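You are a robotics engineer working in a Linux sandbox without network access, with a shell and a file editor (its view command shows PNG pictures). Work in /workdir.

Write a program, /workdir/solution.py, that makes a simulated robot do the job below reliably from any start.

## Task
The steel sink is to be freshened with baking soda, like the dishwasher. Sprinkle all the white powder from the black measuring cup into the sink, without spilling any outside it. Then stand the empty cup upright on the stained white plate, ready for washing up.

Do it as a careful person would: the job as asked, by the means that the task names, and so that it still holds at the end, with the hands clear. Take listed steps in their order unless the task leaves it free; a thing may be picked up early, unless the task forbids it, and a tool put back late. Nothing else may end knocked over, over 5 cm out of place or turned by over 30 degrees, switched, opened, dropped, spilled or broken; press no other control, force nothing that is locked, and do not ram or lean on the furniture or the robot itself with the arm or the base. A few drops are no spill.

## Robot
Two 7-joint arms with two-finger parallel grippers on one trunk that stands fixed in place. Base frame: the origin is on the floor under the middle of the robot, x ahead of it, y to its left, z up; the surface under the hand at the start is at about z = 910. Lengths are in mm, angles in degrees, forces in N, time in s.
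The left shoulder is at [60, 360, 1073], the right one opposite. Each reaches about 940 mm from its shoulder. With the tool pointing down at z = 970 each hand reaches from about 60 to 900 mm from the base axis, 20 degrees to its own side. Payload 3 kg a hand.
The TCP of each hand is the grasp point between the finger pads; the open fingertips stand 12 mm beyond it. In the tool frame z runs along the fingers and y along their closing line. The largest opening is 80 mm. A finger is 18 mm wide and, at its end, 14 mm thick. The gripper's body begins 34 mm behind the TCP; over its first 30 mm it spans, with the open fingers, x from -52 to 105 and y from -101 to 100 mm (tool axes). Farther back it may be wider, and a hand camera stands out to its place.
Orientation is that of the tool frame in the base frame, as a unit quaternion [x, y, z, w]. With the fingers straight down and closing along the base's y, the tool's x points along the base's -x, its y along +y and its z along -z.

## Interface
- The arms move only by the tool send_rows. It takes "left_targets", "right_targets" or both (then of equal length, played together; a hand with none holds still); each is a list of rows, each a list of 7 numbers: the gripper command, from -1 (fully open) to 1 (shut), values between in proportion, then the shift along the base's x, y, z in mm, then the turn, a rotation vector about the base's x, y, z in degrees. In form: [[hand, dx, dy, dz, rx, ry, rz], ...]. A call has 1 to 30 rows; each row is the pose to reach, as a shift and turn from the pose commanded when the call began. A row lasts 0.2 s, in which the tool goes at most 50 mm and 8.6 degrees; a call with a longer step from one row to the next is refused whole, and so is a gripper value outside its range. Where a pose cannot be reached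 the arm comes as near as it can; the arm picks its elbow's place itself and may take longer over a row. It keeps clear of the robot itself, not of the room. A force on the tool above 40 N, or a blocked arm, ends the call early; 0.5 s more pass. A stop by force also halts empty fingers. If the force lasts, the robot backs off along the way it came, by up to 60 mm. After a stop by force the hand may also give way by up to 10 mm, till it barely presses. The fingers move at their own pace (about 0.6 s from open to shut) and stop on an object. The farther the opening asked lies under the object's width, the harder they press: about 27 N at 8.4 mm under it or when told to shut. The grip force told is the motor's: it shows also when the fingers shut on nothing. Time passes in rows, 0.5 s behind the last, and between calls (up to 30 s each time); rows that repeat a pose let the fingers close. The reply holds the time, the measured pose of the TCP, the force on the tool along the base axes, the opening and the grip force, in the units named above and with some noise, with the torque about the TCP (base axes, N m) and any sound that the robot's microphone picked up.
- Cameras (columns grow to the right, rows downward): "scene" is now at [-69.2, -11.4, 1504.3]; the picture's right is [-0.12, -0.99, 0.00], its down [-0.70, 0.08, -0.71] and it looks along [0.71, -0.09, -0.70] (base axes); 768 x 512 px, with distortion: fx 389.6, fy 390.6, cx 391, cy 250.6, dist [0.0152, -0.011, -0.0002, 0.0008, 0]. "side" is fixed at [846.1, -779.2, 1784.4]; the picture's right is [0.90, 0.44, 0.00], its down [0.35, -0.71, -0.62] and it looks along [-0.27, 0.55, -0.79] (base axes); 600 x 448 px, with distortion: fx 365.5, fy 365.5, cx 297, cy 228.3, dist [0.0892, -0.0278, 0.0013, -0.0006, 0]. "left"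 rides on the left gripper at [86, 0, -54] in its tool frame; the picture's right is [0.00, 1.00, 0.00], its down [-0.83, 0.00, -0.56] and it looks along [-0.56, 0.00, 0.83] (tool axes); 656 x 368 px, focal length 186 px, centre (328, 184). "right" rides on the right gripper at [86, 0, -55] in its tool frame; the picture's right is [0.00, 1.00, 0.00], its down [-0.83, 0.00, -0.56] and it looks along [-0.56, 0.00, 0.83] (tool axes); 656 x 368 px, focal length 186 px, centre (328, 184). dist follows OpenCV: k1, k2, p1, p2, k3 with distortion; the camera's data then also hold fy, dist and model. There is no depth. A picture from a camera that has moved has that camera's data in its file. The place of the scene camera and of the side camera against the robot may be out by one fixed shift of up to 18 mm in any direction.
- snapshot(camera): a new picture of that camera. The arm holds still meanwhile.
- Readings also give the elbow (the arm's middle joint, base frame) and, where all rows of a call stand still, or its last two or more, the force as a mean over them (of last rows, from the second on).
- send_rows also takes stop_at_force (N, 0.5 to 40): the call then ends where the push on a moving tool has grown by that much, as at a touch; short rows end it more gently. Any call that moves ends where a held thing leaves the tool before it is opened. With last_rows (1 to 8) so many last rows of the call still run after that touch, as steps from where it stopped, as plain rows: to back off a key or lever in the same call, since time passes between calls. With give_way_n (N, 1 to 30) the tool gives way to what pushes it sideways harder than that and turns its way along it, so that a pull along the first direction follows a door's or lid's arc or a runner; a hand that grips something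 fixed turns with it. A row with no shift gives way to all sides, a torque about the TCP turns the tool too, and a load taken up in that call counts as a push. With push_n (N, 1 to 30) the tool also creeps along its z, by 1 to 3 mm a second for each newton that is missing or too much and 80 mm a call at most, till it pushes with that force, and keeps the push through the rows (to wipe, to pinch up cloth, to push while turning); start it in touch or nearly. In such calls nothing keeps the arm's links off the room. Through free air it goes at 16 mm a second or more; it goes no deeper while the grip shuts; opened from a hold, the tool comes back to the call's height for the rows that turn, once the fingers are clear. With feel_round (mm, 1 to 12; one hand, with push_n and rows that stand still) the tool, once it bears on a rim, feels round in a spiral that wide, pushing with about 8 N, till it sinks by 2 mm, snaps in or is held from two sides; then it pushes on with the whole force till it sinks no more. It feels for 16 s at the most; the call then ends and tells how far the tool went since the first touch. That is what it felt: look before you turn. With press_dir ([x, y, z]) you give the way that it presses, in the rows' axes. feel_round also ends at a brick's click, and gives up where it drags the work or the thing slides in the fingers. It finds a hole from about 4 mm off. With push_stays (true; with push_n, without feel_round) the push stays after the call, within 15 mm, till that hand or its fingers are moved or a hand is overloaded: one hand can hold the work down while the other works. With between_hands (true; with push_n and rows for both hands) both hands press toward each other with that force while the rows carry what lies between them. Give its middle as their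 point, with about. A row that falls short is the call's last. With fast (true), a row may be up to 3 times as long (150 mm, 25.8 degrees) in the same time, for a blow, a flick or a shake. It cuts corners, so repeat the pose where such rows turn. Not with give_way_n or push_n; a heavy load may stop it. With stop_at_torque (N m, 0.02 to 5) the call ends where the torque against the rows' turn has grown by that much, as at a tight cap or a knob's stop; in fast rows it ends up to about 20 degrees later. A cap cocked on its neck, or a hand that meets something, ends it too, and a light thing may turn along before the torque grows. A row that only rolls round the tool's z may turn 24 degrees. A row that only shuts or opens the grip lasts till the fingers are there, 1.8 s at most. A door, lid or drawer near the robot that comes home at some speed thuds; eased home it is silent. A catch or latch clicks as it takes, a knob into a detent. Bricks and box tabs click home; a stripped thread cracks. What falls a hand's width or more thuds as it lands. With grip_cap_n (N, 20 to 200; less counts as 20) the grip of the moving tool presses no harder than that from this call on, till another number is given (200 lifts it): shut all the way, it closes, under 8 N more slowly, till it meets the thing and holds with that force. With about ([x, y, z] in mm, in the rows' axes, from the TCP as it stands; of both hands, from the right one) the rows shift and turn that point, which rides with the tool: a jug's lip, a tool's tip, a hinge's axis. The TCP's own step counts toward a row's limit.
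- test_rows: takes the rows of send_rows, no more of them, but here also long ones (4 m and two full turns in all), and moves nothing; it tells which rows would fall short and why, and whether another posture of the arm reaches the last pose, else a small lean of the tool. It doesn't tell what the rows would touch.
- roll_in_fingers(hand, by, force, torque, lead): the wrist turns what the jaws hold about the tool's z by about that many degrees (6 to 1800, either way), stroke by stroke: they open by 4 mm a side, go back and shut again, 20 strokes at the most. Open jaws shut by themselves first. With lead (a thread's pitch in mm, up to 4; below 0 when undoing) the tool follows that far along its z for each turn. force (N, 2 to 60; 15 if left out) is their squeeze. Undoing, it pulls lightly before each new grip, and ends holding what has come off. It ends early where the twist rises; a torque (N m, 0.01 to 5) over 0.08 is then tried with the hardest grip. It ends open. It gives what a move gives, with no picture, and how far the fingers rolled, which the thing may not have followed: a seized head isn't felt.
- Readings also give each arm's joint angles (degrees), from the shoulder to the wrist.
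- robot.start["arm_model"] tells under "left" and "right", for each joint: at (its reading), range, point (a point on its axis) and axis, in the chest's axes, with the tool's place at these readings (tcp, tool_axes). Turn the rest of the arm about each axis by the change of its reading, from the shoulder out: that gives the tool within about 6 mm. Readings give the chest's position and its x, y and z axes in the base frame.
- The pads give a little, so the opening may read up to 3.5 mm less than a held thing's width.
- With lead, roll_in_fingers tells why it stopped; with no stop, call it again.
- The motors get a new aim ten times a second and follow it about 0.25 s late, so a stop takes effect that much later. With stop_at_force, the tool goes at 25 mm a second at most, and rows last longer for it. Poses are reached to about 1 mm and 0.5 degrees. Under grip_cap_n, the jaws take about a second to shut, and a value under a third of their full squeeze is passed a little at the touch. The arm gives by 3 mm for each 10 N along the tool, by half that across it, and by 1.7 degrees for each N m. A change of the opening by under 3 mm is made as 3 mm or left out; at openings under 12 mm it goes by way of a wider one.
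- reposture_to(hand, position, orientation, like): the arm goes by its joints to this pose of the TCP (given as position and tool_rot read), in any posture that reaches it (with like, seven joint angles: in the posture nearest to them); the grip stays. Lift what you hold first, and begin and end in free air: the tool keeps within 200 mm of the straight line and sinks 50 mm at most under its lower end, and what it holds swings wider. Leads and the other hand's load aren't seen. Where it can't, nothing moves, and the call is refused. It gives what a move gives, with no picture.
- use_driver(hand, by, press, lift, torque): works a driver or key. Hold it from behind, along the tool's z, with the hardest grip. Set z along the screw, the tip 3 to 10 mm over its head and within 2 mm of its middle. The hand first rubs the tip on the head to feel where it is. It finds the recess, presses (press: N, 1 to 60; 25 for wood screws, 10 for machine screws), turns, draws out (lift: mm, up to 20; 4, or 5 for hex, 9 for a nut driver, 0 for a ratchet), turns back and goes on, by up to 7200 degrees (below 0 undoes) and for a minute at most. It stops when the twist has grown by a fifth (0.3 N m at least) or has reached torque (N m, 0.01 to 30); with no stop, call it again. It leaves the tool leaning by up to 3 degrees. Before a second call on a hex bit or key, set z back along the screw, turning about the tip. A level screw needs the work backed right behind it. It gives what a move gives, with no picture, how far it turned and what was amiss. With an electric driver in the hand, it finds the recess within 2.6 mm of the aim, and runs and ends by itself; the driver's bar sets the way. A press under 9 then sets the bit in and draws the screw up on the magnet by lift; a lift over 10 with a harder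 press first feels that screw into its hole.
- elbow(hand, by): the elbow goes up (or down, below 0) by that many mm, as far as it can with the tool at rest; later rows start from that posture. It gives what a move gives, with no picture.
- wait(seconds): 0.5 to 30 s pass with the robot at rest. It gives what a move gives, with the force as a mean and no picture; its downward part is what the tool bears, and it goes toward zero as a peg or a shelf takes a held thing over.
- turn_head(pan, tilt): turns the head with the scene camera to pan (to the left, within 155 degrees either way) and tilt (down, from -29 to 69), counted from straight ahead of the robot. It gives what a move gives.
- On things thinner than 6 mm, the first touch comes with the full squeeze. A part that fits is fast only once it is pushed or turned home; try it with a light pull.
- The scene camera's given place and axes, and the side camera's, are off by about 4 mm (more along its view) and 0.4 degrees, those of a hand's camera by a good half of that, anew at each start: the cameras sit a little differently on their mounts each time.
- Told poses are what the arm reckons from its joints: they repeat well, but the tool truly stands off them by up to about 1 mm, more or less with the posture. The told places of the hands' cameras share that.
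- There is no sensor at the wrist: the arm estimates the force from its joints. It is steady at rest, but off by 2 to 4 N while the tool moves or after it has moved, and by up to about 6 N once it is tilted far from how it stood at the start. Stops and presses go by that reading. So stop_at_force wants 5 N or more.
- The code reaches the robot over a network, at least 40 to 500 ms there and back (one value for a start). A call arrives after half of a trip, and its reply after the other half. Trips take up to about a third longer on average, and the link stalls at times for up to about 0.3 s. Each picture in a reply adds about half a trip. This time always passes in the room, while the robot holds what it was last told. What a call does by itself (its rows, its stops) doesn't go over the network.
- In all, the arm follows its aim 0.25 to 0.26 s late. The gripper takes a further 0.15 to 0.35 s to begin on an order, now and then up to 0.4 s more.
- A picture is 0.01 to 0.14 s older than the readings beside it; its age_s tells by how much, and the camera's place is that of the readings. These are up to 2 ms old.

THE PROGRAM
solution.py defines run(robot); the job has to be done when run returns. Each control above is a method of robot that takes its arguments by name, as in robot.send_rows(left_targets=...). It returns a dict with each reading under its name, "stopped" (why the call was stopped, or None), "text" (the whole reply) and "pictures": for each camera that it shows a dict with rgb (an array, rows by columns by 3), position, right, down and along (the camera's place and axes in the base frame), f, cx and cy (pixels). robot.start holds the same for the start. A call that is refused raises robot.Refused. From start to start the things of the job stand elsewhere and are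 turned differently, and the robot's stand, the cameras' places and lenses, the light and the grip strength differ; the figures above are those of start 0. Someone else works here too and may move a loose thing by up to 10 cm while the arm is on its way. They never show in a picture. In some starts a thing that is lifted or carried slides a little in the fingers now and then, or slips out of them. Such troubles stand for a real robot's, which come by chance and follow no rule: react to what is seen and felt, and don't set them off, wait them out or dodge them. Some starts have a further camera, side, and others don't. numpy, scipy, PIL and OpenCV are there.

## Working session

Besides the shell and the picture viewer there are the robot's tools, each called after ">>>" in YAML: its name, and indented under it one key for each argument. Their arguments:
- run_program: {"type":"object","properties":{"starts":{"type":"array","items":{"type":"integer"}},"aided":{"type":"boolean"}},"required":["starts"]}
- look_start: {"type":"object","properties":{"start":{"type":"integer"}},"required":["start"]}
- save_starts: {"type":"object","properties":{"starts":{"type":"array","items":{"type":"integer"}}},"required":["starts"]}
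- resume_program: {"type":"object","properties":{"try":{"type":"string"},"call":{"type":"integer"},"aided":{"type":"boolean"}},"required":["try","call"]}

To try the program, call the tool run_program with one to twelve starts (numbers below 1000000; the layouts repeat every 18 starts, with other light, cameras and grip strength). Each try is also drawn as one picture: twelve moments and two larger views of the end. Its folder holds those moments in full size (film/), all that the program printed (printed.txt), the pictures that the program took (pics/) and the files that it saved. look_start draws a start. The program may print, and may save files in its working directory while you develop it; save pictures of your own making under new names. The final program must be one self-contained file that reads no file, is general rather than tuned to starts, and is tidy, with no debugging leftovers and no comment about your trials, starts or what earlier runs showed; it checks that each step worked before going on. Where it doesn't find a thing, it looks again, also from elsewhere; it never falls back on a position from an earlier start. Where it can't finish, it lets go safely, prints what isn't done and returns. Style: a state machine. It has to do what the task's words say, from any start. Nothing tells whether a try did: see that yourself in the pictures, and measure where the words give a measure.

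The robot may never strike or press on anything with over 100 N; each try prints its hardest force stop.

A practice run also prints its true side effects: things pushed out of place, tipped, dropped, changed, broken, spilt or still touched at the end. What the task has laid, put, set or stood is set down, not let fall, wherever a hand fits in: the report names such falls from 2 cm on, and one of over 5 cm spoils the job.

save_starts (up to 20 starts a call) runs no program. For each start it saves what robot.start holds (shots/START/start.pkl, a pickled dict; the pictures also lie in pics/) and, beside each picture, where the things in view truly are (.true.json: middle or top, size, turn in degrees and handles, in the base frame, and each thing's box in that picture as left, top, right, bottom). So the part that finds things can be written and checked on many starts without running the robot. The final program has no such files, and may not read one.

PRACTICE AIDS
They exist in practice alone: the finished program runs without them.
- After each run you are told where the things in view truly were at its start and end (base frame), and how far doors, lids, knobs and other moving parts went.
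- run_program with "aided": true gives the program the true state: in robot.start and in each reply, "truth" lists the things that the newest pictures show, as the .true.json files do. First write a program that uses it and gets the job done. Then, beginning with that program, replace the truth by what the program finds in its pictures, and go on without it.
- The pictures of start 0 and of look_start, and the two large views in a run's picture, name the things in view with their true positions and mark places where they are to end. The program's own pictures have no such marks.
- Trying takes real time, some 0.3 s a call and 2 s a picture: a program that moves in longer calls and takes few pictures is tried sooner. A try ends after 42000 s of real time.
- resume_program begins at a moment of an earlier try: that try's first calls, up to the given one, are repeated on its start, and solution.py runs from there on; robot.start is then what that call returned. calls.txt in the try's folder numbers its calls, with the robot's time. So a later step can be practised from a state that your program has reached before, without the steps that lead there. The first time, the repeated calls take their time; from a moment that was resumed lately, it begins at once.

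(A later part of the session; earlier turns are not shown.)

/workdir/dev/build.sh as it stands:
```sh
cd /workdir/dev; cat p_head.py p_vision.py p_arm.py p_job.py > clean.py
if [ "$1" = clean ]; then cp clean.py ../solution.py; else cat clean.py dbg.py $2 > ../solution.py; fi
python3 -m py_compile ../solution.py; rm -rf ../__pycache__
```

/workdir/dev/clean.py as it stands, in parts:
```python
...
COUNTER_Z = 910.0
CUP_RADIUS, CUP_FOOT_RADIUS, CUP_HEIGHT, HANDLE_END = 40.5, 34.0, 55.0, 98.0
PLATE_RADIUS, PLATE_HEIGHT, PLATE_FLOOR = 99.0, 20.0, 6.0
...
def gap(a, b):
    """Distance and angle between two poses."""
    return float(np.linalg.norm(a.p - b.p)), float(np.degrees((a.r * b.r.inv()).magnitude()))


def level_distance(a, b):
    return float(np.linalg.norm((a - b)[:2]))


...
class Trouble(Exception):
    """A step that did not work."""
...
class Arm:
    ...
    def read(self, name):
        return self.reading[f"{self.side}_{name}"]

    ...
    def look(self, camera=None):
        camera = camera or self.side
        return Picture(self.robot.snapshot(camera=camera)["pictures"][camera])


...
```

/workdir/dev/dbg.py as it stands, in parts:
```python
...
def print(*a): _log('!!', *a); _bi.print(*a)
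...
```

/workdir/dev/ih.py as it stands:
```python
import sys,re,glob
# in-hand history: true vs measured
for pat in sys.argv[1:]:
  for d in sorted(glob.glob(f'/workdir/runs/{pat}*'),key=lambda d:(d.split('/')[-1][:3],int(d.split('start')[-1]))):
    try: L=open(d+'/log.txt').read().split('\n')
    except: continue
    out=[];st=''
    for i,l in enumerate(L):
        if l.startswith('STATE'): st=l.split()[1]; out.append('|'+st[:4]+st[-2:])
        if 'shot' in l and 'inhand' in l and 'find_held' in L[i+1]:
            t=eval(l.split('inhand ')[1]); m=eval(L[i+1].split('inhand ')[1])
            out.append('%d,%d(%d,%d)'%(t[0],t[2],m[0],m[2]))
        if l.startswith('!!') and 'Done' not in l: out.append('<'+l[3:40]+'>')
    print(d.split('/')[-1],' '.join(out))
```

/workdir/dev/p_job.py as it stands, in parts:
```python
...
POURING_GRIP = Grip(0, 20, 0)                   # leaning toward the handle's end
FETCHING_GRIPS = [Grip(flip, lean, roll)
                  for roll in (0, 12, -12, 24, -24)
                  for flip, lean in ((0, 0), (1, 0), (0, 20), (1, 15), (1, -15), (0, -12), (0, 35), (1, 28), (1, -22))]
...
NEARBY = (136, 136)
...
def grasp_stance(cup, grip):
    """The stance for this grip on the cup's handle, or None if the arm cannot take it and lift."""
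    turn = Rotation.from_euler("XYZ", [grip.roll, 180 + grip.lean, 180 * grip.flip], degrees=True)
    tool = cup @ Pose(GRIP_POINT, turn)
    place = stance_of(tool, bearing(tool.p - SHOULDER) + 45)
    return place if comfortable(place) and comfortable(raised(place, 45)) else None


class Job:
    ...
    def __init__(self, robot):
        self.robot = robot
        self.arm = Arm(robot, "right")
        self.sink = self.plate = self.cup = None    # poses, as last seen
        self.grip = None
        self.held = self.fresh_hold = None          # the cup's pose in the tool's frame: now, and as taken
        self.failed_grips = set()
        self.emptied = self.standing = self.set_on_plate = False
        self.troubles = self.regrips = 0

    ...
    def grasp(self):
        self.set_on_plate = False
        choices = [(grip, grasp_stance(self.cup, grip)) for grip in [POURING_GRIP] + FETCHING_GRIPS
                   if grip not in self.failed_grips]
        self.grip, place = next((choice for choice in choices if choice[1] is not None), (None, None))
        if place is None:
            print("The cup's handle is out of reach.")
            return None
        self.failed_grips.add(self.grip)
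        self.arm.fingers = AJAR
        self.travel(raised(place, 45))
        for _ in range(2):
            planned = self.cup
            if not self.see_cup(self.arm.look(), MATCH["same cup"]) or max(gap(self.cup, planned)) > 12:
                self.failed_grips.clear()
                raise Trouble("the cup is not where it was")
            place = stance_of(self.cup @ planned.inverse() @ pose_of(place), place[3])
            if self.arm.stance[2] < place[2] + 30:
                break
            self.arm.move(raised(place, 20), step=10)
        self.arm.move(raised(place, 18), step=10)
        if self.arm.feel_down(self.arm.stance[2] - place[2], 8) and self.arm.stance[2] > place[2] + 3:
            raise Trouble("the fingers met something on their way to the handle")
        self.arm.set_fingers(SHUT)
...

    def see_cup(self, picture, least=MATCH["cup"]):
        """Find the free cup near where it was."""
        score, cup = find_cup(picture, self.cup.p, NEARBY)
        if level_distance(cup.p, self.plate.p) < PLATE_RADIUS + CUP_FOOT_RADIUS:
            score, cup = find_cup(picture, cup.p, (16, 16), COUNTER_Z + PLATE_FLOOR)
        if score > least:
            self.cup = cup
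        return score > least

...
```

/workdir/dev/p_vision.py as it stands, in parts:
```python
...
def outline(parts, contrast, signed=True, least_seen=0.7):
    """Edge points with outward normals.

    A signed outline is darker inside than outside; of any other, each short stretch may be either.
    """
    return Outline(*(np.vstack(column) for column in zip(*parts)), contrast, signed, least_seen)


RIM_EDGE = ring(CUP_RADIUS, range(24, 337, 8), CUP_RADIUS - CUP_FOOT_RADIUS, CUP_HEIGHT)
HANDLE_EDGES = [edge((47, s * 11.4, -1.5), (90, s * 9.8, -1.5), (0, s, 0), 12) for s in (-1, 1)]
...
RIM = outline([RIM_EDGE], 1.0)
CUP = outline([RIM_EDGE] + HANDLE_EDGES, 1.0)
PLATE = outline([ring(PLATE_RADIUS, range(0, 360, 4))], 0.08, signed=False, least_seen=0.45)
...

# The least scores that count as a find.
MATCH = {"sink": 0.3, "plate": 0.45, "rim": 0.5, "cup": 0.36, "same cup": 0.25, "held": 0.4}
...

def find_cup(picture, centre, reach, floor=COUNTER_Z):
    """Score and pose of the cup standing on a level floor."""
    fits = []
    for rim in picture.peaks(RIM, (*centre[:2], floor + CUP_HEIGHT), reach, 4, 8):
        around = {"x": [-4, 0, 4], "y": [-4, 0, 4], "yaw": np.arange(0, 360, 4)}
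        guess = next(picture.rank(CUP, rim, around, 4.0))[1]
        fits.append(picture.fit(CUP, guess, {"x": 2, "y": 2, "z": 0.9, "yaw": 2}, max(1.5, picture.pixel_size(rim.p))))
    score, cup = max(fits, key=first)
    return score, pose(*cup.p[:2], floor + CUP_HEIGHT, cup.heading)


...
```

View /workdir/pics/a.png

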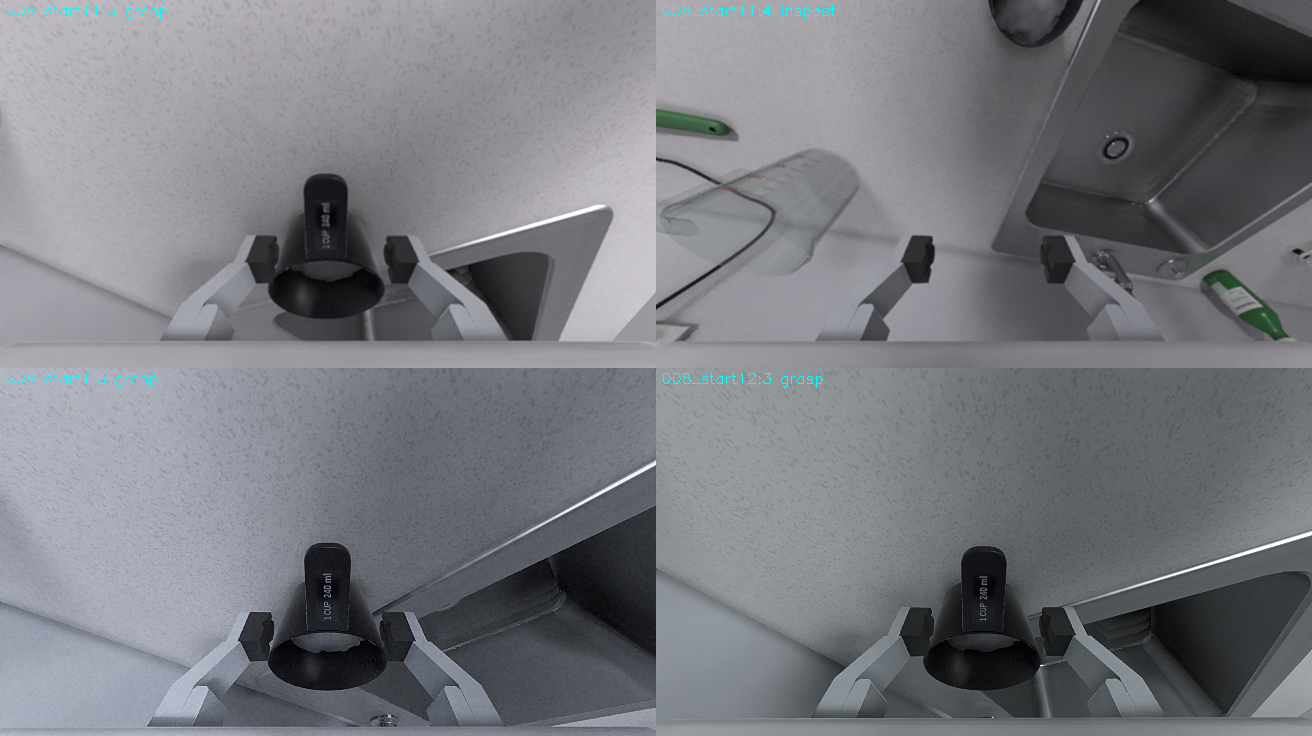

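```bash
cd /workdir/dev && python3 - <<'E'
s=open('p_vision.py').read()
s=s.replace("CUP = outline([RIM_EDGE] + HANDLE_EDGES, 1.0)","CUP = outline([RIM_EDGE] + HANDLE_EDGES, 1.0, least_seen=1.0)")
open('p_vision.py','w').write(s)
s=open('p_job.py').read()
s=s.replace("""        self.failed_grips = set()
""","""        self.misses = []                            # grips that failed, each with the cup's pose then
""")
s=s.replace("""        choices = [(grip, grasp_stance(self.cup, grip)) for grip in [POURING_GRIP] + FETCHING_GRIPS
                   if grip not in self.failed_grips]
""","""        missed = [grip for grip, cup in self.misses if max(gap(cup, self.cup)) < 12]
        choices = [(grip, grasp_stance(self.cup, grip)) for grip in [POURING_GRIP] + FETCHING_GRIPS
                   if grip not in missed]
""")
s=s.replace("        self.failed_grips.add(self.grip)\n","        self.misses.append((self.grip, self.cup))\n")
s=s.replace("""                self.failed_grips.clear()
                raise Trouble("the cup is not where it was")""","""                raise Trouble("the cup is not where it was")""")
s=s.replace("        self.failed_grips.clear()\n","        self.misses.clear()\n")
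open('p_job.py','w').write(s)
E
grep -n failed_grips p_job.py; bash build.sh
```

```text
(no output)
```

>>> run_program:
  starts: [16]
  aided: true

```text
start 16: the program ran to its end; ended at 134 s after 76 calls; force stops 0; side effects: none; picture: runs/015_start16/film.png
truly, at the start (base frame, mm): measuring cup middle [461.0, -133.0, 938.0], turned -137.0 degrees; sink bowl middle [696.0, 235.0, 752.0], turned -90.0 degrees; used side plate middle [576.0, -473.0, 920.0], turned 7.0 degrees; tap spout middle [852.0, 235.0, 1182.0], turned to 0.0 degrees (shut 0.0, open 60.0); measuring jug middle [850.0, -365.0, 982.0], turned -90.0 degrees; used fork middle [500.0, -700.0, 921.0], turned 0.0 degrees; used tumbler middle [680.0, -700.0, 956.0], turned -90.0 degrees; top drawer middle [627.0, -494.0, 787.0], slid to 0.0 (shut 0.0, open 475.0); dish brush middle [800.0, -600.0, 930.0], turned -90.0 degrees
truly, at the end (base frame, mm): measuring cup middle [564.0, -447.0, 944.0], turned 118.0 degrees; sink bowl middle [696.0, 235.0, 752.0], turned -90.0 degrees; used side plate middle [576.0, -473.0, 920.0], turned 7.0 degrees; used tumbler middle [680.0, -700.0, 956.0], turned -90.0 degrees; used fork middle [500.0, -700.0, 921.0], turned 0.0 degrees; measuring jug middle [850.0, -365.0, 982.0], turned -90.0 degrees; dish brush middle [800.0, -600.0, 930.0], turned -90.0 degrees; top drawer middle [627.0, -494.0, 787.0], slid to 0.0 (shut 0.0, open 475.0); dishwasher plug middle [988.0, -470.0, 1130.0], turned -90.0 degrees; dishwasher cord middle [930.0, -590.0, 944.0]; water valve middle [937.0, -720.0, 1121.0], turned to 0.0 degrees (shut 0.0, open 90.0)
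truly, parts that move: tap spout turns from 0 (shut) to 60 (open) degrees: 0 at the start, 0 to 0 on the way, 0 at the end; top drawer slides from 0 (shut) to 475 (open) mm: 0 at the start, 0 to 0 on the way, 0 at the end; tap lever turns from 0 (shut) to 40 (open) degrees: 0 at the start, 0 to 0 on the way, 0 at the end; second drawer slides from 0 (shut) to 475 (open) mm: 0 at the start, 0 to 0 on the way, 0 at the end; water valve turns from 0 (shut) to 90 (open) degrees: 0 at the start, 0 to 0 on the way, 0 at the end
grasp: the cup is not where it was
Done: the powder is in the sink and the empty cup stands on the plate.
```

```bash
cd /workdir/dev && python3 sm.py 015; grep -n "STATE\|find_cup\|shot\|!!" /workdir/runs/015_start16/log.txt | sed -n 5,40p | cut -c1-120
```

```text
015_start16 Sig!iglTiglcPvpsi. held 0.37 cup 0.53 ring 0.87 pw [0.0, 0.0] ez 1278 grip 29 ihz (-8, 1)
9:STATE inspect 
11:  shot 1 right  TRUE c[461, -133, 938] yaw-137 t0
12:    find_cup 0.69 [485, -113, 965] h-138 t0 
14:STATE grasp 
17:  shot 2 right  TRUE c[461, -133, 938] yaw-137 t0
18:    find_cup 0.64 [482, -116, 965] h-137 t0 
20:  shot 3 right  TRUE c[461, -133, 938] yaw-137 t0
21:    find_cup 0.58 [482, -116, 965] h-108 t0 
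22:!! grasp: the cup is not where it was
23:STATE recover 
26:STATE inspect 
28:  shot 4 right  TRUE c[461, -133, 938] yaw-137 t0
29:    find_cup 0.60 [481, -114, 965] h-138 t0 
31:STATE grasp 
34:  shot 5 right  TRUE c[461, -133, 938] yaw-137 t0
35:    find_cup 0.58 [483, -112, 965] h-138 t0 
37:  shot 6 right  TRUE c[461, -133, 938] yaw-137 t0
38:    find_cup 0.53 [481, -114, 965] h-138 t0 
42:  shot 7 right  TRUE c[461, -133, 938] yaw-138 t0 inhand [19, 0, 0]
45:STATE lift Grip(flip=1, lean=0, roll=0)
47:STATE turn_cup 
53:STATE inspect 
55:  shot 8 right  TRUE c[523, -104, 938] yaw180 t0
56:    find_cup 0.71 [553, -103, 965] h180 t0 
58:STATE grasp 
61:  shot 9 right  TRUE c[523, -104, 938] yaw180 t0
62:    find_cup 0.84 [550, -105, 965] h180 t0 
64:  shot 10 right  TRUE c[523, -104, 938] yaw180 t0
65:    find_cup 0.84 [550, -105, 965] h180 t0 
69:  shot 11 right  TRUE c[523, -104, 938] yaw180 t0 inhand [-18, 1, -7]
71:STATE lift Grip(flip=0, lean=20, roll=0)
73:  shot 12 right  TRUE c[522, -104, 969] yaw180 t0 inhand [-18, 0, -7]
75:STATE carry_to_sink 
77:  shot 13 right  TRUE c[525, -95, 967] yaw160 t1 inhand [-18, 0, -6]
79:STATE pour 
81:  shot 14 right  TRUE c[576, 70, 967] yaw160 t0 inhand [-18, 0, -7]
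```

```bash
cd /workdir/dev && cat > mv.py <<'E'
import sys,re,glob
for d in sorted(glob.glob('/workdir/runs/0*')):
    if d.split('/')[-1][:3] < sys.argv[1]: continue
    try: L=open(d+'/log.txt').read().split('\n')
    except: continue
    seq=[];st=''
    for l in L:
        if l.startswith('STATE'):
            st=l.split()[1]
            if st=='lift': break
        m=re.search(r'shot (\d+).*TRUE c(\[.*?\]) yaw(-?\d+)',l)
        if m and 'inhand' not in l and (not seq or seq[-1][2:]!=(m.group(2),m.group(3))): seq.append((st,m.group(1),m.group(2),m.group(3)))
    if len(seq)>1: print(d.split('/')[-1],seq)
E
python3 mv.py 005
```

```text
011_start0 [('survey', '0', '[660, -98, 938]', '140'), ('survey', '1', '[726, -156, 938]', '142')]
012_start5 [('survey', '0', '[785, -97, 938]', '171'), ('survey', '2', '[783, -97, 938]', '170'), ('survey', '3', '[780, -98, 938]', '169'), ('survey', '4', '[777, -99, 938]', '168'), ('survey', '5', '[774, -98, 938]', '168'), ('survey', '14', '[773, -99, 938]', '168'), ('survey', '15', '[773, -99, 938]', '169'), ('survey', '16', '[773, -99, 938]', '170'), ('survey', '17', '[773, -99, 938]', '169')]
```

```bash
cd /workdir/runs && for r in 014_start0 014_start4 010_start4 008_start0; do echo $r; grep -m3 "shot" $r/log.txt; done
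```

```text
014_start0
  shot 0 right  TRUE c[660, -98, 938] yaw140 t0
  shot 1 right  TRUE c[660, -98, 938] yaw140 t0
  shot 2 right  TRUE c[660, -98, 938] yaw140 t0
014_start4
  shot 0 right  TRUE c[568, -219, 938] yaw-10 t0
  shot 1 right  TRUE c[568, -219, 938] yaw-10 t0
  shot 2 right  TRUE c[568, -219, 938] yaw-10 t0
010_start4
  shot 0 right  TRUE c[568, -219, 938] yaw-10 t0
  shot 1 right  TRUE c[568, -219, 938] yaw-10 t0
  shot 2 right  TRUE c[568, -219, 938] yaw-10 t0
008_start0
  shot 0 right  TRUE c[660, -98, 938] yaw140 t0
  shot 1 right  TRUE c[660, -98, 938] yaw140 t0
  shot 2 right  TRUE c[660, -98, 938] yaw140 t0
```

```bash
cd /workdir/dev && python3 - <<'E'
s=open('p_vision.py').read()
s=s.replace('''def find_cup(picture, centre, reach, floor=COUNTER_Z):
    """Score and pose of the cup standing on a level floor."""
''','''def find_cup(picture, centre, reach, floor=COUNTER_Z, headings=ALL_HEADINGS):
    """Score and pose of the cup standing on a level floor."""
''')
s=s.replace('"yaw": np.arange(0, 360, 4)}','"yaw": headings}')
s=s.replace('''# The least scores that count as a find.''','''ALL_HEADINGS = np.arange(0, 360, 4)

# The least scores that count as a find.''')
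open('p_vision.py','w').write(s)
s=open('p_job.py').read()
s=s.replace('''            if not self.see_cup(self.arm.look(), MATCH["same cup"]) or max(gap(self.cup, planned)) > 12:
''','''            seen = self.see_cup(self.arm.look(), MATCH["same cup"], planned.heading + np.array([-4, 0, 4]))
            if not seen or level_distance(self.cup.p, planned.p) > 12:
''')
s=s.replace('''    def see_cup(self, picture, least=MATCH["cup"]):
        """Find the free cup near where it was."""
        score, cup = find_cup(picture, self.cup.p, NEARBY)
        if level_distance(cup.p, self.plate.p) < PLATE_RADIUS + CUP_FOOT_RADIUS:
            score, cup = find_cup(picture, cup.p, (16, 16), COUNTER_Z + PLATE_FLOOR)
''','''    def see_cup(self, picture, least=MATCH["cup"], headings=ALL_HEADINGS):
        """Find the free cup near where it was."""
        score, cup = find_cup(picture, self.cup.p, NEARBY, COUNTER_Z, headings)
        if level_distance(cup.p, self.plate.p) < PLATE_RADIUS + CUP_FOOT_RADIUS:
            score, cup = find_cup(picture, cup.p, (16, 16), COUNTER_Z + PLATE_FLOOR, headings)
''')
open('p_job.py','w').write(s)
E
bash build.sh
```

```text
(no output)
```

>>> run_program:
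  starts: [106]
  aided: true

```text
start 106: the program ran to its end; ended at 104 s after 65 calls; force stops 0; side effects: none; picture: runs/016_start106/film.png
truly, at the start (base frame, mm): measuring cup middle [461.0, -133.0, 938.0], turned -137.0 degrees; sink bowl middle [696.0, 235.0, 752.0], turned -90.0 degrees; used side plate middle [576.0, -473.0, 920.0], turned 7.0 degrees; tap spout middle [852.0, 235.0, 1182.0], turned to 0.0 degrees (shut 0.0, open 60.0); tap lever middle [930.0, 175.0, 982.0], turned to 0.0 degrees (shut 0.0, open 40.0)
truly, at the end (base frame, mm): measuring cup middle [563.0, -447.0, 944.0], turned 117.0 degrees; sink bowl middle [696.0, 235.0, 752.0], turned -90.0 degrees; used side plate middle [576.0, -473.0, 920.0], turned 7.0 degrees; used tumbler middle [680.0, -700.0, 956.0], turned -90.0 degrees; used fork middle [500.0, -700.0, 921.0], turned 0.0 degrees; measuring jug middle [850.0, -365.0, 982.0], turned -90.0 degrees; dish brush middle [800.0, -600.0, 930.0], turned -90.0 degrees; top drawer middle [627.0, -494.0, 787.0], slid to 0.0 (shut 0.0, open 475.0); dishwasher plug middle [988.0, -470.0, 1130.0], turned -90.0 degrees; dishwasher cord middle [930.0, -590.0, 944.0]
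truly, parts that move: tap spout turns from 0 (shut) to 60 (open) degrees: 0 at the start, 0 to 0 on the way, 0 at the end; tap lever turns from 0 (shut) to 40 (open) degrees: 0 at the start, 0 to 0 on the way, 0 at the end; top drawer slides from 0 (shut) to 475 (open) mm: 0 at the start, 0 to 0 on the way, 0 at the end; second drawer slides from 0 (shut) to 475 (open) mm: 0 at the start, 0 to 0 on the way, 0 at the end
Done: the powder is in the sink and the empty cup stands on the plate.
```

>>> run_program:
  starts: [100,101,102,103,104,105,107,108,109,110,111,112]
  aided: true

```text
start 100: the program ran to its end; ended at 93 s after 52 calls; force stops 0; side effects: none; picture: runs/017_start100/film.png
truly, at the start (base frame, mm): measuring cup middle [567.0, -96.0, 938.0], turned 145.0 degrees; sink bowl middle [647.0, 235.0, 752.0], turned -90.0 degrees; used side plate middle [583.0, -451.0, 920.0], turned -95.0 degrees; tap spout middle [802.0, 235.0, 1182.0], turned to 0.0 degrees (shut 0.0, open 60.0); tap lever middle [880.0, 175.0, 982.0], turned to 0.0 degrees (shut 0.0, open 40.0); measuring jug middle [800.0, -365.0, 982.0], turned -90.0 degrees; dishwasher plug middle [938.0, -470.0, 1130.0], turned -90.0 degrees; plug middle [874.0, 425.0, 926.0], turned -90.0 degrees
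truly, at the end (base frame, mm): measuring cup middle [563.0, -432.0, 944.0], turned 137.0 degrees; sink bowl middle [647.0, 235.0, 752.0], turned -90.0 degrees; used side plate middle [583.0, -451.0, 920.0], turned -95.0 degrees; measuring jug middle [800.0, -365.0, 982.0], turned -90.0 degrees; dish brush middle [750.0, -600.0, 930.0], turned -90.0 degrees; used tumbler middle [630.0, -700.0, 956.0], turned -90.0 degrees; used fork middle [450.0, -700.0, 921.0], turned 0.0 degrees; top drawer middle [577.0, -494.0, 787.0], slid to 0.0 (shut 0.0, open 475.0); dishwasher plug middle [938.0, -470.0, 1130.0], turned -90.0 degrees; dishwasher cord middle [880.0, -590.0, 944.0]
truly, parts that move: tap spout turns from 0 (shut) to 60 (open) degrees: 0 at the start, 0 to 0 on the way, 0 at the end; tap lever turns from 0 (shut) to 40 (open) degrees: 0 at the start, 0 to 0 on the way, 0 at the end; top drawer slides from 0 (shut) to 475 (open) mm: 0 at the start, 0 to 0 on the way, 0 at the end; second drawer slides from 0 (shut) to 475 (open) mm: 0 at the start, 0 to 0 on the way, 0 at the end; water valve turns from 0 (shut) to 90 (open) degrees: 0 at the start, 0 to 0 on the way, 0 at the end
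Done: the powder is in the sink and the empty cup stands on the plate.

start 101: the program ran to its end; ended at 109 s after 67 calls; force stops 0; side effects: none; picture: runs/017_start101/film.png
truly, at the start (base frame, mm): measuring cup middle [643.0, -86.0, 938.0], turned -118.0 degrees; sink bowl middle [647.0, 285.0, 752.0], turned -90.0 degrees; used side plate middle [453.0, -363.0, 920.0], turned -57.0 degrees; measuring jug middle [800.0, -315.0, 982.0], turned -90.0 degrees; dishwasher plug middle [938.0, -420.0, 1130.0], turned -90.0 degrees; tap spout middle [802.0, 285.0, 1182.0], turned to 0.0 degrees (shut 0.0, open 60.0); dish brush middle [750.0, -550.0, 930.0], turned -90.0 degrees; top drawer middle [576.0, -444.0, 787.0], slid to 0.0 (shut 0.0, open 475.0); dishwasher cord middle [880.0, -540.0, 944.0]
truly, at the end (base frame, mm): measuring cup middle [446.0, -337.0, 944.0], turned 110.0 degrees; sink bowl middle [647.0, 285.0, 752.0], turned -90.0 degrees; used side plate middle [453.0, -363.0, 920.0], turned -57.0 degrees; used fork middle [450.0, -650.0, 921.0], turned 0.0 degrees; top drawer middle [576.0, -444.0, 787.0], slid to 0.0 (shut 0.0, open 475.0); measuring jug middle [800.0, -315.0, 982.0], turned -90.0 degrees; used tumbler middle [630.0, -650.0, 956.0], turned -90.0 degrees; dish brush middle [750.0, -550.0, 930.0], turned -90.0 degrees
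truly, parts that move: tap spout turns from 0 (shut) to 60 (open) degrees: 0 at the start, 0 to 0 on the way, 0 at the end; top drawer slides from 0 (shut) to 475 (open) mm: 0 at the start, 0 to 0 on the way, 0 at the end; tap lever turns from 0 (shut) to 40 (open) degrees: 0 at the start, 0 to 0 on the way, 0 at the end; second drawer slides from 0 (shut) to 475 (open) mm: 0 at the start, 0 to 0 on the way, 0 at the end
Done: the powder is in the sink and the empty cup stands on the plate.

start 102: the program ran to its end; ended at 123 s after 68 calls; force stops 0; side effects: none; picture: runs/017_start102/film.png
truly, at the start (base frame, mm): measuring cup middle [771.0, -46.0, 938.0], turned -118.0 degrees; sink bowl middle [697.0, 285.0, 752.0], turned -90.0 degrees; used side plate middle [533.0, -422.0, 920.0], turned -38.0 degrees; tap spout middle [852.0, 285.0, 1182.0], turned to 0.0 degrees (shut 0.0, open 60.0); measuring jug middle [850.0, -315.0, 982.0], turned -90.0 degrees; dishwasher plug middle [988.0, -420.0, 1130.0], turned -90.0 degrees; tap lever middle [930.0, 225.0, 982.0], turned to 0.0 degrees (shut 0.0, open 40.0)
truly, at the end (base frame, mm): measuring cup middle [525.0, -397.0, 944.0], turned 110.0 degrees; sink bowl middle [697.0, 285.0, 752.0], turned -90.0 degrees; used side plate middle [533.0, -422.0, 920.0], turned -38.0 degrees; used fork middle [500.0, -650.0, 921.0], turned 0.0 degrees; used tumbler middle [680.0, -650.0, 956.0], turned -90.0 degrees; top drawer middle [626.0, -444.0, 787.0], slid to 0.0 (shut 0.0, open 475.0); dish brush middle [800.0, -550.0, 930.0], turned -90.0 degrees; measuring jug middle [850.0, -315.0, 982.0], turned -90.0 degrees; dishwasher plug middle [988.0, -420.0, 1130.0], turned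 -90.0 degrees
truly, parts that move: tap spout turns from 0 (shut) to 60 (open) degrees: 0 at the start, 0 to 0 on the way, 0 at the end; tap lever turns from 0 (shut) to 40 (open) degrees: 0 at the start, 0 to 0 on the way, 0 at the end; top drawer slides from 0 (shut) to 475 (open) mm: 0 at the start, 0 to 0 on the way, 0 at the end; second drawer slides from 0 (shut) to 475 (open) mm: 0 at the start, 0 to 0 on the way, 0 at the end
Done: the powder is in the sink and the empty cup stands on the plate.

start 103: the program ran to its end; ended at 93 s after 50 calls; force stops 0; side effects: none; picture: runs/017_start103/film.png
truly, at the start (base frame, mm): measuring cup middle [621.0, -113.0, 938.0], turned 83.0 degrees; sink bowl middle [746.0, 285.0, 752.0], turned -90.0 degrees; used side plate middle [631.0, -452.0, 920.0], turned -77.0 degrees
truly, at the end (base frame, mm): measuring cup middle [616.0, -428.0, 944.0], turned 121.0 degrees; sink bowl middle [746.0, 285.0, 752.0], turned -90.0 degrees; used side plate middle [631.0, -452.0, 920.0], turned -77.0 degrees; used tumbler middle [730.0, -650.0, 956.0], turned -90.0 degrees; used fork middle [550.0, -650.0, 921.0], turned 0.0 degrees; dish brush middle [850.0, -550.0, 930.0], turned -90.0 degrees; measuring jug middle [900.0, -315.0, 982.0], turned -90.0 degrees; top drawer middle [677.0, -444.0, 787.0], slid to 0.0 (shut 0.0, open 475.0); dishwasher plug middle [1038.0, -420.0, 1130.0], turned -90.0 degrees; dishwasher cord middle [980.0, -540.0, 944.0]; water valve middle [987.0, -670.0, 1121.0], turned to 0.0 degrees (shut 0.0, open 90.0)
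truly, parts that move: top drawer slides from 0 (shut) to 475 (open) mm: 0 at the start, 0 to 0 on the way, 0 at the end; tap spout turns from 0 (shut) to 60 (open) degrees: 0 at the start, 0 to 0 on the way, 0 at the end; tap lever turns from 0 (shut) to 40 (open) degrees: 0 at the start, 0 to 0 on the way, 0 at the end; second drawer slides from 0 (shut) to 475 (open) mm: 0 at the start, 0 to 0 on the way, 0 at the end; water valve turns from 0 (shut) to 90 (open) degrees: 0 at the start, 0 to 0 on the way, 0 at the end
Done: the powder is in the sink and the empty cup stands on the plate.

start 104: the program ran to its end; ended at 125 s after 68 calls; force stops 0; side effects: none; picture: runs/017_start104/film.png
truly, at the start (base frame, mm): measuring cup middle [771.0, -119.0, 938.0], turned 127.0 degrees; sink bowl middle [647.0, 235.0, 752.0], turned -90.0 degrees; used side plate middle [568.0, -389.0, 920.0], turned -57.0 degrees; tap spout middle [802.0, 235.0, 1182.0], turned to 0.0 degrees (shut 0.0, open 60.0); measuring jug middle [800.0, -365.0, 982.0], turned -90.0 degrees
truly, at the end (base frame, mm): measuring cup middle [552.0, -369.0, 944.0], turned 135.0 degrees; sink bowl middle [647.0, 235.0, 752.0], turned -90.0 degrees; used side plate middle [568.0, -389.0, 920.0], turned -57.0 degrees; measuring jug middle [800.0, -365.0, 982.0], turned -90.0 degrees; top drawer middle [577.0, -494.0, 787.0], slid to 0.0 (shut 0.0, open 475.0); dish brush middle [750.0, -600.0, 930.0], turned -90.0 degrees; used tumbler middle [630.0, -700.0, 956.0], turned -90.0 degrees; dishwasher plug middle [938.0, -470.0, 1130.0], turned -90.0 degrees; used fork middle [450.0, -700.0, 921.0], turned 0.0 degrees; dishwasher cord middle [880.0,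 -590.0, 944.0]
truly, parts that move: tap spout turns from 0 (shut) to 60 (open) degrees: 0 at the start, 0 to 0 on the way, 0 at the end; tap lever turns from 0 (shut) to 40 (open) degrees: 0 at the start, 0 to 0 on the way, 0 at the end; top drawer slides from 0 (shut) to 475 (open) mm: 0 at the start, 0 to 0 on the way, 0 at the end; second drawer slides from 0 (shut) to 475 (open) mm: 0 at the start, 0 to 0 on the way, 0 at the end
carry_to_sink: the cup slipped out of the fingers
Done: the powder is in the sink and the empty cup stands on the plate.

start 105: the program ran to its end; ended at 79 s after 50 calls; force stops 0; side effects: none; picture: runs/017_start105/film.png
truly, at the start (base frame, mm): measuring cup middle [436.0, -82.0, 938.0], turned 113.0 degrees; sink bowl middle [696.0, 285.0, 752.0], turned -90.0 degrees; used side plate middle [488.0, -445.0, 920.0], turned -90.0 degrees; tap spout middle [852.0, 285.0, 1182.0], turned to 0.0 degrees (shut 0.0, open 60.0); measuring jug middle [850.0, -315.0, 982.0], turned -90.0 degrees; tap lever middle [930.0, 225.0, 982.0], turned to 0.0 degrees (shut 0.0, open 40.0); dishwasher plug middle [988.0, -420.0, 1130.0], turned -90.0 degrees
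truly, at the end (base frame, mm): measuring cup middle [481.0, -417.0, 944.0], turned 110.0 degrees; sink bowl middle [696.0, 285.0, 752.0], turned -90.0 degrees; used side plate middle [488.0, -445.0, 920.0], turned -90.0 degrees; used fork middle [500.0, -650.0, 921.0], turned 0.0 degrees; used tumbler middle [680.0, -650.0, 956.0], turned -90.0 degrees; top drawer middle [627.0, -444.0, 787.0], slid to 0.0 (shut 0.0, open 475.0); dish brush middle [800.0, -550.0, 930.0], turned -90.0 degrees; measuring jug middle [850.0, -315.0, 982.0], turned -90.0 degrees
truly, parts that move: tap spout turns from 0 (shut) to 60 (open) degrees: 0 at the start, 0 to 0 on the way, 0 at the end; tap lever turns from 0 (shut) to 40 (open) degrees: 0 at the start, 0 to 0 on the way, 0 at the end; top drawer slides from 0 (shut) to 475 (open) mm: 0 at the start, 0 to 0 on the way, 0 at the end; second drawer slides from 0 (shut) to 475 (open) mm: 0 at the start, 0 to 0 on the way, 0 at the end
Done: the powder is in the sink and the empty cup stands on the plate.

start 107: the program ran to its end; ended at 82 s after 52 calls; force stops 0; side effects: none; picture: runs/017_start107/film.png
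truly, at the start (base frame, mm): measuring cup middle [664.0, -128.0, 938.0], turned -45.0 degrees; sink bowl middle [647.0, 235.0, 752.0], turned -90.0 degrees; used side plate middle [481.0, -408.0, 920.0], turned 21.0 degrees; tap spout middle [802.0, 235.0, 1182.0], turned to 0.0 degrees (shut 0.0, open 60.0); measuring jug middle [800.0, -365.0, 982.0], turned -90.0 degrees; dishwasher plug middle [938.0, -470.0, 1130.0], turned -90.0 degrees
truly, at the end (base frame, mm): measuring cup middle [472.0, -383.0, 944.0], turned 110.0 degrees; sink bowl middle [647.0, 235.0, 752.0], turned -90.0 degrees; used side plate middle [481.0, -408.0, 920.0], turned 21.0 degrees; measuring jug middle [800.0, -365.0, 982.0], turned -90.0 degrees; used fork middle [450.0, -700.0, 921.0], turned 0.0 degrees; top drawer middle [577.0, -494.0, 787.0], slid to 0.0 (shut 0.0, open 475.0); used tumbler middle [630.0, -700.0, 956.0], turned -90.0 degrees; dish brush middle [750.0, -600.0, 930.0], turned -90.0 degrees
truly, parts that move: tap spout turns from 0 (shut) to 60 (open) degrees: 0 at the start, 0 to 0 on the way, 0 at the end; tap lever turns from 0 (shut) to 40 (open) degrees: 0 at the start, 0 to 0 on the way, 0 at the end; top drawer slides from 0 (shut) to 475 (open) mm: 0 at the start, 0 to 0 on the way, 0 at the end; second drawer slides from 0 (shut) to 475 (open) mm: 0 at the start, 0 to 0 on the way, 0 at the end
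Done: the powder is in the sink and the empty cup stands on the plate.

start 108: the program ran to its end; ended at 77 s after 50 calls; force stops 0; side effects: none; picture: runs/017_start108/film.png
truly, at the start (base frame, mm): measuring cup middle [660.0, -98.0, 938.0], turned 140.0 degrees; sink bowl middle [696.0, 235.0, 752.0], turned -90.0 degrees; used side plate middle [625.0, -485.0, 920.0], turned -24.0 degrees; tap spout middle [852.0, 235.0, 1182.0], turned to 0.0 degrees (shut 0.0, open 60.0)
truly, at the end (base frame, mm): measuring cup middle [606.0, -465.0, 944.0], turned 134.0 degrees; sink bowl middle [696.0, 235.0, 752.0], turned -90.0 degrees; used side plate middle [625.0, -485.0, 920.0], turned -24.0 degrees; used tumbler middle [680.0, -700.0, 956.0], turned -90.0 degrees; measuring jug middle [850.0, -365.0, 982.0], turned -90.0 degrees; dish brush middle [800.0, -600.0, 930.0], turned -90.0 degrees; used fork middle [500.0, -700.0, 921.0], turned 0.0 degrees; top drawer middle [627.0, -494.0, 787.0], slid to 0.0 (shut 0.0, open 475.0); dishwasher plug middle [988.0, -470.0, 1130.0], turned -90.0 degrees; dishwasher cord middle [930.0, -590.0, 944.0]; water valve middle [937.0, -720.0, 1121.0], turned to 0.0 degrees (shut 0.0, open 90.0)
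truly, parts that move: tap spout turns from 0 (shut) to 60 (open) degrees: 0 at the start, 0 to 0 on the way, 0 at the end; tap lever turns from 0 (shut) to 40 (open) degrees: 0 at the start, 0 to 0 on the way, 0 at the end; top drawer slides from 0 (shut) to 475 (open) mm: 0 at the start, 0 to 0 on the way, 0 at the end; second drawer slides from 0 (shut) to 475 (open) mm: 0 at the start, 0 to 0 on the way, 0 at the end; water valve turns from 0 (shut) to 90 (open) degrees: 0 at the start, 0 to 0 on the way, 0 at the end
Done: the powder is in the sink and the empty cup stands on the plate.

start 109: the program ran to its end; ended at 145 s after 81 calls; force stops 0; side effects: none; picture: runs/017_start109/film.png
truly, at the start (base frame, mm): measuring cup middle [762.0, -95.0, 938.0], turned -134.0 degrees; sink bowl middle [696.0, 235.0, 752.0], turned -90.0 degrees; used side plate middle [488.0, -431.0, 920.0], turned 97.0 degrees; measuring jug middle [850.0, -365.0, 982.0], turned -90.0 degrees; tap spout middle [852.0, 235.0, 1182.0], turned to 0.0 degrees (shut 0.0, open 60.0)
truly, at the end (base frame, mm): measuring cup middle [480.0, -404.0, 944.0], turned 110.0 degrees; sink bowl middle [696.0, 235.0, 752.0], turned -90.0 degrees; used side plate middle [488.0, -431.0, 920.0], turned 97.0 degrees; used fork middle [500.0, -700.0, 921.0], turned 0.0 degrees; top drawer middle [627.0, -494.0, 787.0], slid to 0.0 (shut 0.0, open 475.0); used tumbler middle [680.0, -700.0, 956.0], turned -90.0 degrees; measuring jug middle [850.0, -365.0, 982.0], turned -90.0 degrees; dish brush middle [800.0, -600.0, 930.0], turned -90.0 degrees
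truly, parts that move: tap spout turns from 0 (shut) to 60 (open) degrees: 0 at the start, 0 to 0 on the way, 0 at the end; tap lever turns from 0 (shut) to 40 (open) degrees: 0 at the start, 0 to 0 on the way, 0 at the end; top drawer slides from 0 (shut) to 475 (open) mm: 0 at the start, 0 to 0 on the way, 0 at the end; second drawer slides from 0 (shut) to 475 (open) mm: 0 at the start, 0 to 0 on the way, 0 at the end
lift: the cup slipped out of the fingers
Done: the powder is in the sink and the empty cup stands on the plate.

start 110: the program ran to its end; ended at 105 s after 68 calls; force stops 0; side effects: none; picture: runs/017_start110/film.png
truly, at the start (base frame, mm): measuring cup middle [590.0, -166.0, 938.0], turned -123.0 degrees; sink bowl middle [647.0, 235.0, 752.0], turned -90.0 degrees; used side plate middle [556.0, -410.0, 920.0], turned 102.0 degrees; tap spout middle [802.0, 235.0, 1182.0], turned to 0.0 degrees (shut 0.0, open 60.0); tap lever middle [880.0, 175.0, 982.0], turned to 0.0 degrees (shut 0.0, open 40.0)
truly, at the end (base frame, mm): measuring cup middle [546.0, -383.0, 944.0], turned 129.0 degrees; sink bowl middle [647.0, 235.0, 752.0], turned -90.0 degrees; used side plate middle [556.0, -410.0, 920.0], turned 102.0 degrees; measuring jug middle [800.0, -365.0, 982.0], turned -90.0 degrees; dish brush middle [750.0, -600.0, 930.0], turned -90.0 degrees; top drawer middle [577.0, -494.0, 787.0], slid to 0.0 (shut 0.0, open 475.0); used tumbler middle [630.0, -700.0, 956.0], turned -90.0 degrees; dishwasher plug middle [938.0, -470.0, 1130.0], turned -90.0 degrees; used fork middle [450.0, -700.0, 921.0], turned 0.0 degrees; dishwasher cord middle [880.0, -590.0, 944.0]
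truly, parts that move: tap spout turns from 0 (shut) to 60 (open) degrees: 0 at the start, 0 to 0 on the way, 0 at the end; tap lever turns from 0 (shut) to 40 (open) degrees: 0 at the start, 0 to 0 on the way, 0 at the end; top drawer slides from 0 (shut) to 475 (open) mm: 0 at the start, 0 to 0 on the way, 0 at the end; second drawer slides from 0 (shut) to 475 (open) mm: 0 at the start, 0 to 0 on the way, 0 at the end
Done: the powder is in the sink and the empty cup stands on the plate.

start 111: the program ran to its end; ended at 92 s after 50 calls; force stops 0; side effects: none; picture: runs/017_start111/film.png
truly, at the start (base frame, mm): measuring cup middle [545.0, -62.0, 938.0], turned -66.0 degrees; sink bowl middle [647.0, 285.0, 752.0], turned -90.0 degrees; used side plate middle [559.0, -408.0, 920.0], turned 122.0 degrees; tap spout middle [802.0, 285.0, 1182.0], turned to 0.0 degrees (shut 0.0, open 60.0); measuring jug middle [800.0, -315.0, 982.0], turned -90.0 degrees; tap lever middle [880.0, 225.0, 982.0], turned to 0.0 degrees (shut 0.0, open 40.0); dishwasher plug middle [938.0, -420.0, 1130.0], turned -90.0 degrees
truly, at the end (base frame, mm): measuring cup middle [546.0, -385.0, 944.0], turned 127.0 degrees; sink bowl middle [647.0, 285.0, 752.0], turned -90.0 degrees; used side plate middle [559.0, -408.0, 920.0], turned 122.0 degrees; measuring jug middle [800.0, -315.0, 982.0], turned -90.0 degrees; used tumbler middle [630.0, -650.0, 956.0], turned -90.0 degrees; dish brush middle [750.0, -550.0, 930.0], turned -90.0 degrees; used fork middle [450.0, -650.0, 921.0], turned 0.0 degrees; top drawer middle [577.0, -444.0, 787.0], slid to 0.0 (shut 0.0, open 475.0); dishwasher plug middle [938.0, -420.0, 1130.0], turned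 -90.0 degrees; dishwasher cord middle [880.0, -540.0, 944.0]
truly, parts that move: tap spout turns from 0 (shut) to 60 (open) degrees: 0 at the start, 0 to 0 on the way, 0 at the end; tap lever turns from 0 (shut) to 40 (open) degrees: 0 at the start, 0 to 0 on the way, 0 at the end; top drawer slides from 0 (shut) to 475 (open) mm: 0 at the start, 0 to 0 on the way, 0 at the end; second drawer slides from 0 (shut) to 475 (open) mm: 0 at the start, 0 to 0 on the way, 0 at the end; water valve turns from 0 (shut) to 90 (open) degrees: 0 at the start, 0 to 0 on the way, 0 at the end
Done: the powder is in the sink and the empty cup stands on the plate.

start 112: the program ran to its end; ended at 102 s after 65 calls; force stops 0; side effects: none; picture: runs/017_start112/film.png
truly, at the start (base frame, mm): measuring cup middle [568.0, -219.0, 938.0], turned -10.0 degrees; sink bowl middle [696.0, 285.0, 752.0], turned -90.0 degrees; used side plate middle [651.0, -495.0, 920.0], turned -179.0 degrees; tap spout middle [852.0, 285.0, 1182.0], turned to 0.0 degrees (shut 0.0, open 60.0)
truly, at the end (base frame, mm): measuring cup middle [631.0, -475.0, 944.0], turned 141.0 degrees; sink bowl middle [696.0, 285.0, 752.0], turned -90.0 degrees; used side plate middle [651.0, -495.0, 920.0], turned -179.0 degrees; used tumbler middle [680.0, -650.0, 956.0], turned -90.0 degrees; dish brush middle [800.0, -550.0, 930.0], turned -90.0 degrees; used fork middle [500.0, -650.0, 921.0], turned 0.0 degrees; measuring jug middle [850.0, -315.0, 982.0], turned -90.0 degrees; water valve middle [937.0, -670.0, 1121.0], turned to 0.0 degrees (shut 0.0, open 90.0); dishwasher plug middle [988.0, -420.0, 1130.0], turned -90.0 degrees; dishwasher cord middle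 [930.0, -540.0, 944.0]; top drawer middle [627.0, -444.0, 787.0], slid to 0.0 (shut 0.0, open 475.0)
truly, parts that move: tap spout turns from 0 (shut) to 60 (open) degrees: 0 at the start, 0 to 0 on the way, 0 at the end; top drawer slides from 0 (shut) to 475 (open) mm: 0 at the start, 0 to 0 on the way, 0 at the end; second drawer slides from 0 (shut) to 475 (open) mm: 0 at the start, 0 to 0 on the way, 0 at the end; tap lever turns from 0 (shut) to 40 (open) degrees: 0 at the start, 0 to 0 on the way, 0 at the end; water valve turns from 0 (shut) to 90 (open) degrees: 0 at the start, 0 to 0 on the way, 0 at the end
carry_to_plate: the cup slipped out of the fingers
Done: the powder is in the sink and the empty cup stands on the plate.
```

```bash
cd /workdir/dev && python3 sm.py 016 017; python3 mv.py 016
```

```text
016_start106 SiglTiglcPvpsi. held 0.47 cup 0.55 ring 0.81 pw [0.0, 0.0] ez 1266 grip 40 ihz (-9, -1)
017_start100 SiglcPvpsi. held 0.58 cup 0.58 ring 0.74 pw [0.0, 0.0] ez 1302 grip 37 ihz (-8, -6)
017_start101 SiglTiglcPvpsi. held 0.29 cup 0.48 ring 0.82 pw [0.0, 0.0] ez 1283 grip 43 ihz (-5, 4)
017_start102 SiglTiglcPvpsi. held 0.29 cup 0.50 ring 0.84 pw [0.0, 0.0] ez 1235 grip 44 ihz (-5, 3)
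017_start103 SiglcPvpsi. held 0.57 cup 0.52 ring 0.87 pw [0.0, 0.0017] ez 1216 grip 39 ihz (-9, -5)
017_start104 Siglc!iglcPvpsi. held 0.59 cup 0.40 ring 0.78 pw [0.0, 0.0] ez 1263 grip 36 ihz (-2, 0)
017_start105 SiglcPvpsi. held 0.61 cup 0.65 ring 0.88 pw [0.0, 0.0] ez 1251 grip 42 ihz (-8, -5)
017_start107 SiglcPvpsi. held 0.60 cup 0.49 ring 0.81 pw [0.0, 0.0] ez 1300 grip 28 ihz (-8, -7)
017_start108 SiglcPvpsi. held 0.61 cup 0.55 ring 0.79 pw [0.0, 0.0] ez 1263 grip 44 ihz (-6, -4)
017_start109 Sigl!iglTiglcPvpsi. held 0.27 cup 0.43 ring 0.82 pw [0.0, 0.0] ez 1268 grip 42 ihz (-6, 3)
017_start110 SiglTiglcPvpsi. held 0.30 cup 0.47 ring 0.63 pw [0.0, 0.0] ez 1299 grip 31 ihz (-10, -4)
017_start111 SiglcPvpsi. held 0.56 cup 0.47 ring 0.81 pw [0.0, 0.0] ez 1284 grip 36 ihz (-3, -2)
017_start112 SiglcPvp!iglpsi. held 0.61 cup 0.54 ring 0.76 pw [0.0, 0.0] ez 1258 grip 28 ihz (-5, -1)
```

```bash
cd /workdir/runs && for r in 017_start112 017_start104 017_start109 014_start2 014_start11; do echo "== $r"; grep -v "^    \|STATE" $r/log.txt | grep -B4 -A6 "left the tool" | grep "shot\|left the tool\|send_rows" | sed 's/j \[.*\] ez [0-9]* F \[[^]]*\]//; s/(right hand).*the comm//' | cut -c1-130 | grep -v "w 58"; done; cd ../dev; python3 ih.py 017_start112 017_start104 017_start103
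```

```text
== 017_start112
  shot 12 right  TRUE c[577, 123, 971] yaw160 t0 inhand [-17, 1, -3]
  send_rows t61.2 [500, -32, 997]  w 22.1 28.0 
  shot 13 right  TRUE c[527, -41, 971] yaw161 t1 inhand [-17, 0, -3]
  send_rows t62.9 [500, -32, 1011]  w 22.1 28.5 
  send_rows t64.8 [536, -206, 1011]  w 0.0 14.5 stopped in row 7 a
  send_rows t66.4 [536, -207, 1131]  w 0.0 14.3 
  shot 14 right  TRUE c[514, -151, 938] yaw160 t0
== 017_start104
  send_rows t27.3 [752, -100, 962]  w 23.2 36.2 
  shot 4 right  TRUE c[769, -121, 938] yaw128 t0 inhand [-18, 0, -6]
  send_rows t30.1 [752, -99, 997]  w 23.0 36.1 
  shot 5 right  TRUE c[769, -121, 972] yaw128 t0 inhand [-18, 1, -6]
  send_rows t32.7 [627, -91, 997]  w 0.0 26.6 stopped in row 4 a
  send_rows t34.8 [626, -90, 1130]  w 0.0 27.3 
  send_rows t37.3 [627, -91, 1130]  w 57.5 0.1 
  send_rows t39.1 [664, -131, 1130]  w 57.5 0.1 
  shot 6 right  TRUE c[685, -90, 938] yaw126 t0
  send_rows t42.6 [665, -71, 1008]  w 57.5 0.0 
== 017_start109
  send_rows t23.6 [742, -114, 962]  w 22.8 42.4 
  shot 4 right  TRUE c[762, -94, 938] yaw-135 t0 inhand [19, 0, 0]
  send_rows t27.5 [742, -114, 994]  w 0.0 32.1 stopped in row 4 a
  send_rows t29.5 [742, -114, 1129]  w 0.0 32.3 
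  send_rows t31.9 [742, -114, 1130]  w 57.8 0.0 
  send_rows t33.7 [739, -90, 1130]  w 57.8 0.1 
  shot 5 right  TRUE c[756, -100, 938] yaw-135 t0
  send_rows t37.0 [737, -117, 1008]  w 57.8 0.1 
== 014_start2
  send_rows t21.3 [571, -190, 962]  w 22.9 28.2 
  shot 4 right  TRUE c[588, -164, 938] yaw-125 t0 inhand [15, 1, 0]
  send_rows t24.4 [572, -190, 993]  w 22.9 27.8 
  send_rows t27.0 [454, -119, 993]  w 7.6 0.2 stopped in row 11 
  send_rows t28.8 [454, -119, 1130]  w 0.0 22.5 
  send_rows t31.0 [454, -119, 1130]  w 57.8 0.1 
  send_rows t32.6 [507, -100, 1130]  w 57.8 0.0 
  shot 5 right  TRUE c[480, -124, 938] yaw-152 t0
  send_rows t37.1 [476, -120, 1130]  w 57.8 0.0 
== 014_start11
  send_rows t21.6 [627, -110, 962]  w 22.7 42.6 
  shot 4 right  TRUE c[641, -85, 938] yaw-120 t0 inhand [17, 1, 0]
  send_rows t24.7 [627, -110, 993]  w 22.4 43.2 
  send_rows t26.8 [488, -82, 993]  w 0.0 32.0 stopped in row 9 a
  send_rows t28.6 [488, -82, 1130]  w 0.0 31.2 
  shot 5 right  TRUE c[516, -74, 938] yaw-158 t0
017_start112 |clearm |survey |inspct |grassp -17,-5(-20,-3) |liftft -17,-5(-20,-3) |carrnk -17,-6(-20,-3) |pourur -17,-5(-20,-3) -17,-6(-20,-4) -17,-5(-20,-3) -16,-5(-20,-3) -17,-3(-20,-1) |leavnk -17,-3(-20,-2) -17,-3(-20,-1) |carrte <carry_to_plate: the cup slipped out o> |recoer |inspct |grassp -16,-6(-20,-4) |liftft -16,-7(-20,-4) |carrte -17,-7(-19,-5) |stante -16,-6(-19,-4) -15,-6(-18,-4) |inspct |withaw
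017_start104 |clearm |survey |inspct |grassp -18,-6(-22,-2) |liftft -18,-6(-21,-2) |carrnk <carry_to_sink: the cup slipped out of> |recoer |inspct |grassp -19,-6(-22,-2) |liftft -19,-5(-22,-1) |carrnk -17,-8(-23,-1) |pourur -18,-8(-23,-1) -17,-8(-23,0) -18,-8(-22,-1) -19,-7(-20,-1) -19,-6(-20,-1) |leavnk -14,-4(-18,-1) -14,-4(-17,0) |carrte -12,-6(-15,-1) |stante -7,-5(-11,0) -7,-4(-12,0) |inspct |withaw
017_start103 |clearm |survey |inspct |grassp -18,-6(-19,-7) |liftft -17,-6(-20,-7) |carrnk -18,-5(-21,-6) |pourur -17,-7(-20,-8) -16,-8(-19,-9) -12,-7(-15,-8) -11,-5(-13,-6) -11,-5(-14,-5) |leavnk -12,-5(-13,-6) -11,-5(-14,-5) |carrte -11,-5(-14,-5) |stante -11,-5(-14,-6) -12,-5(-14,-6) |inspct |withaw
```

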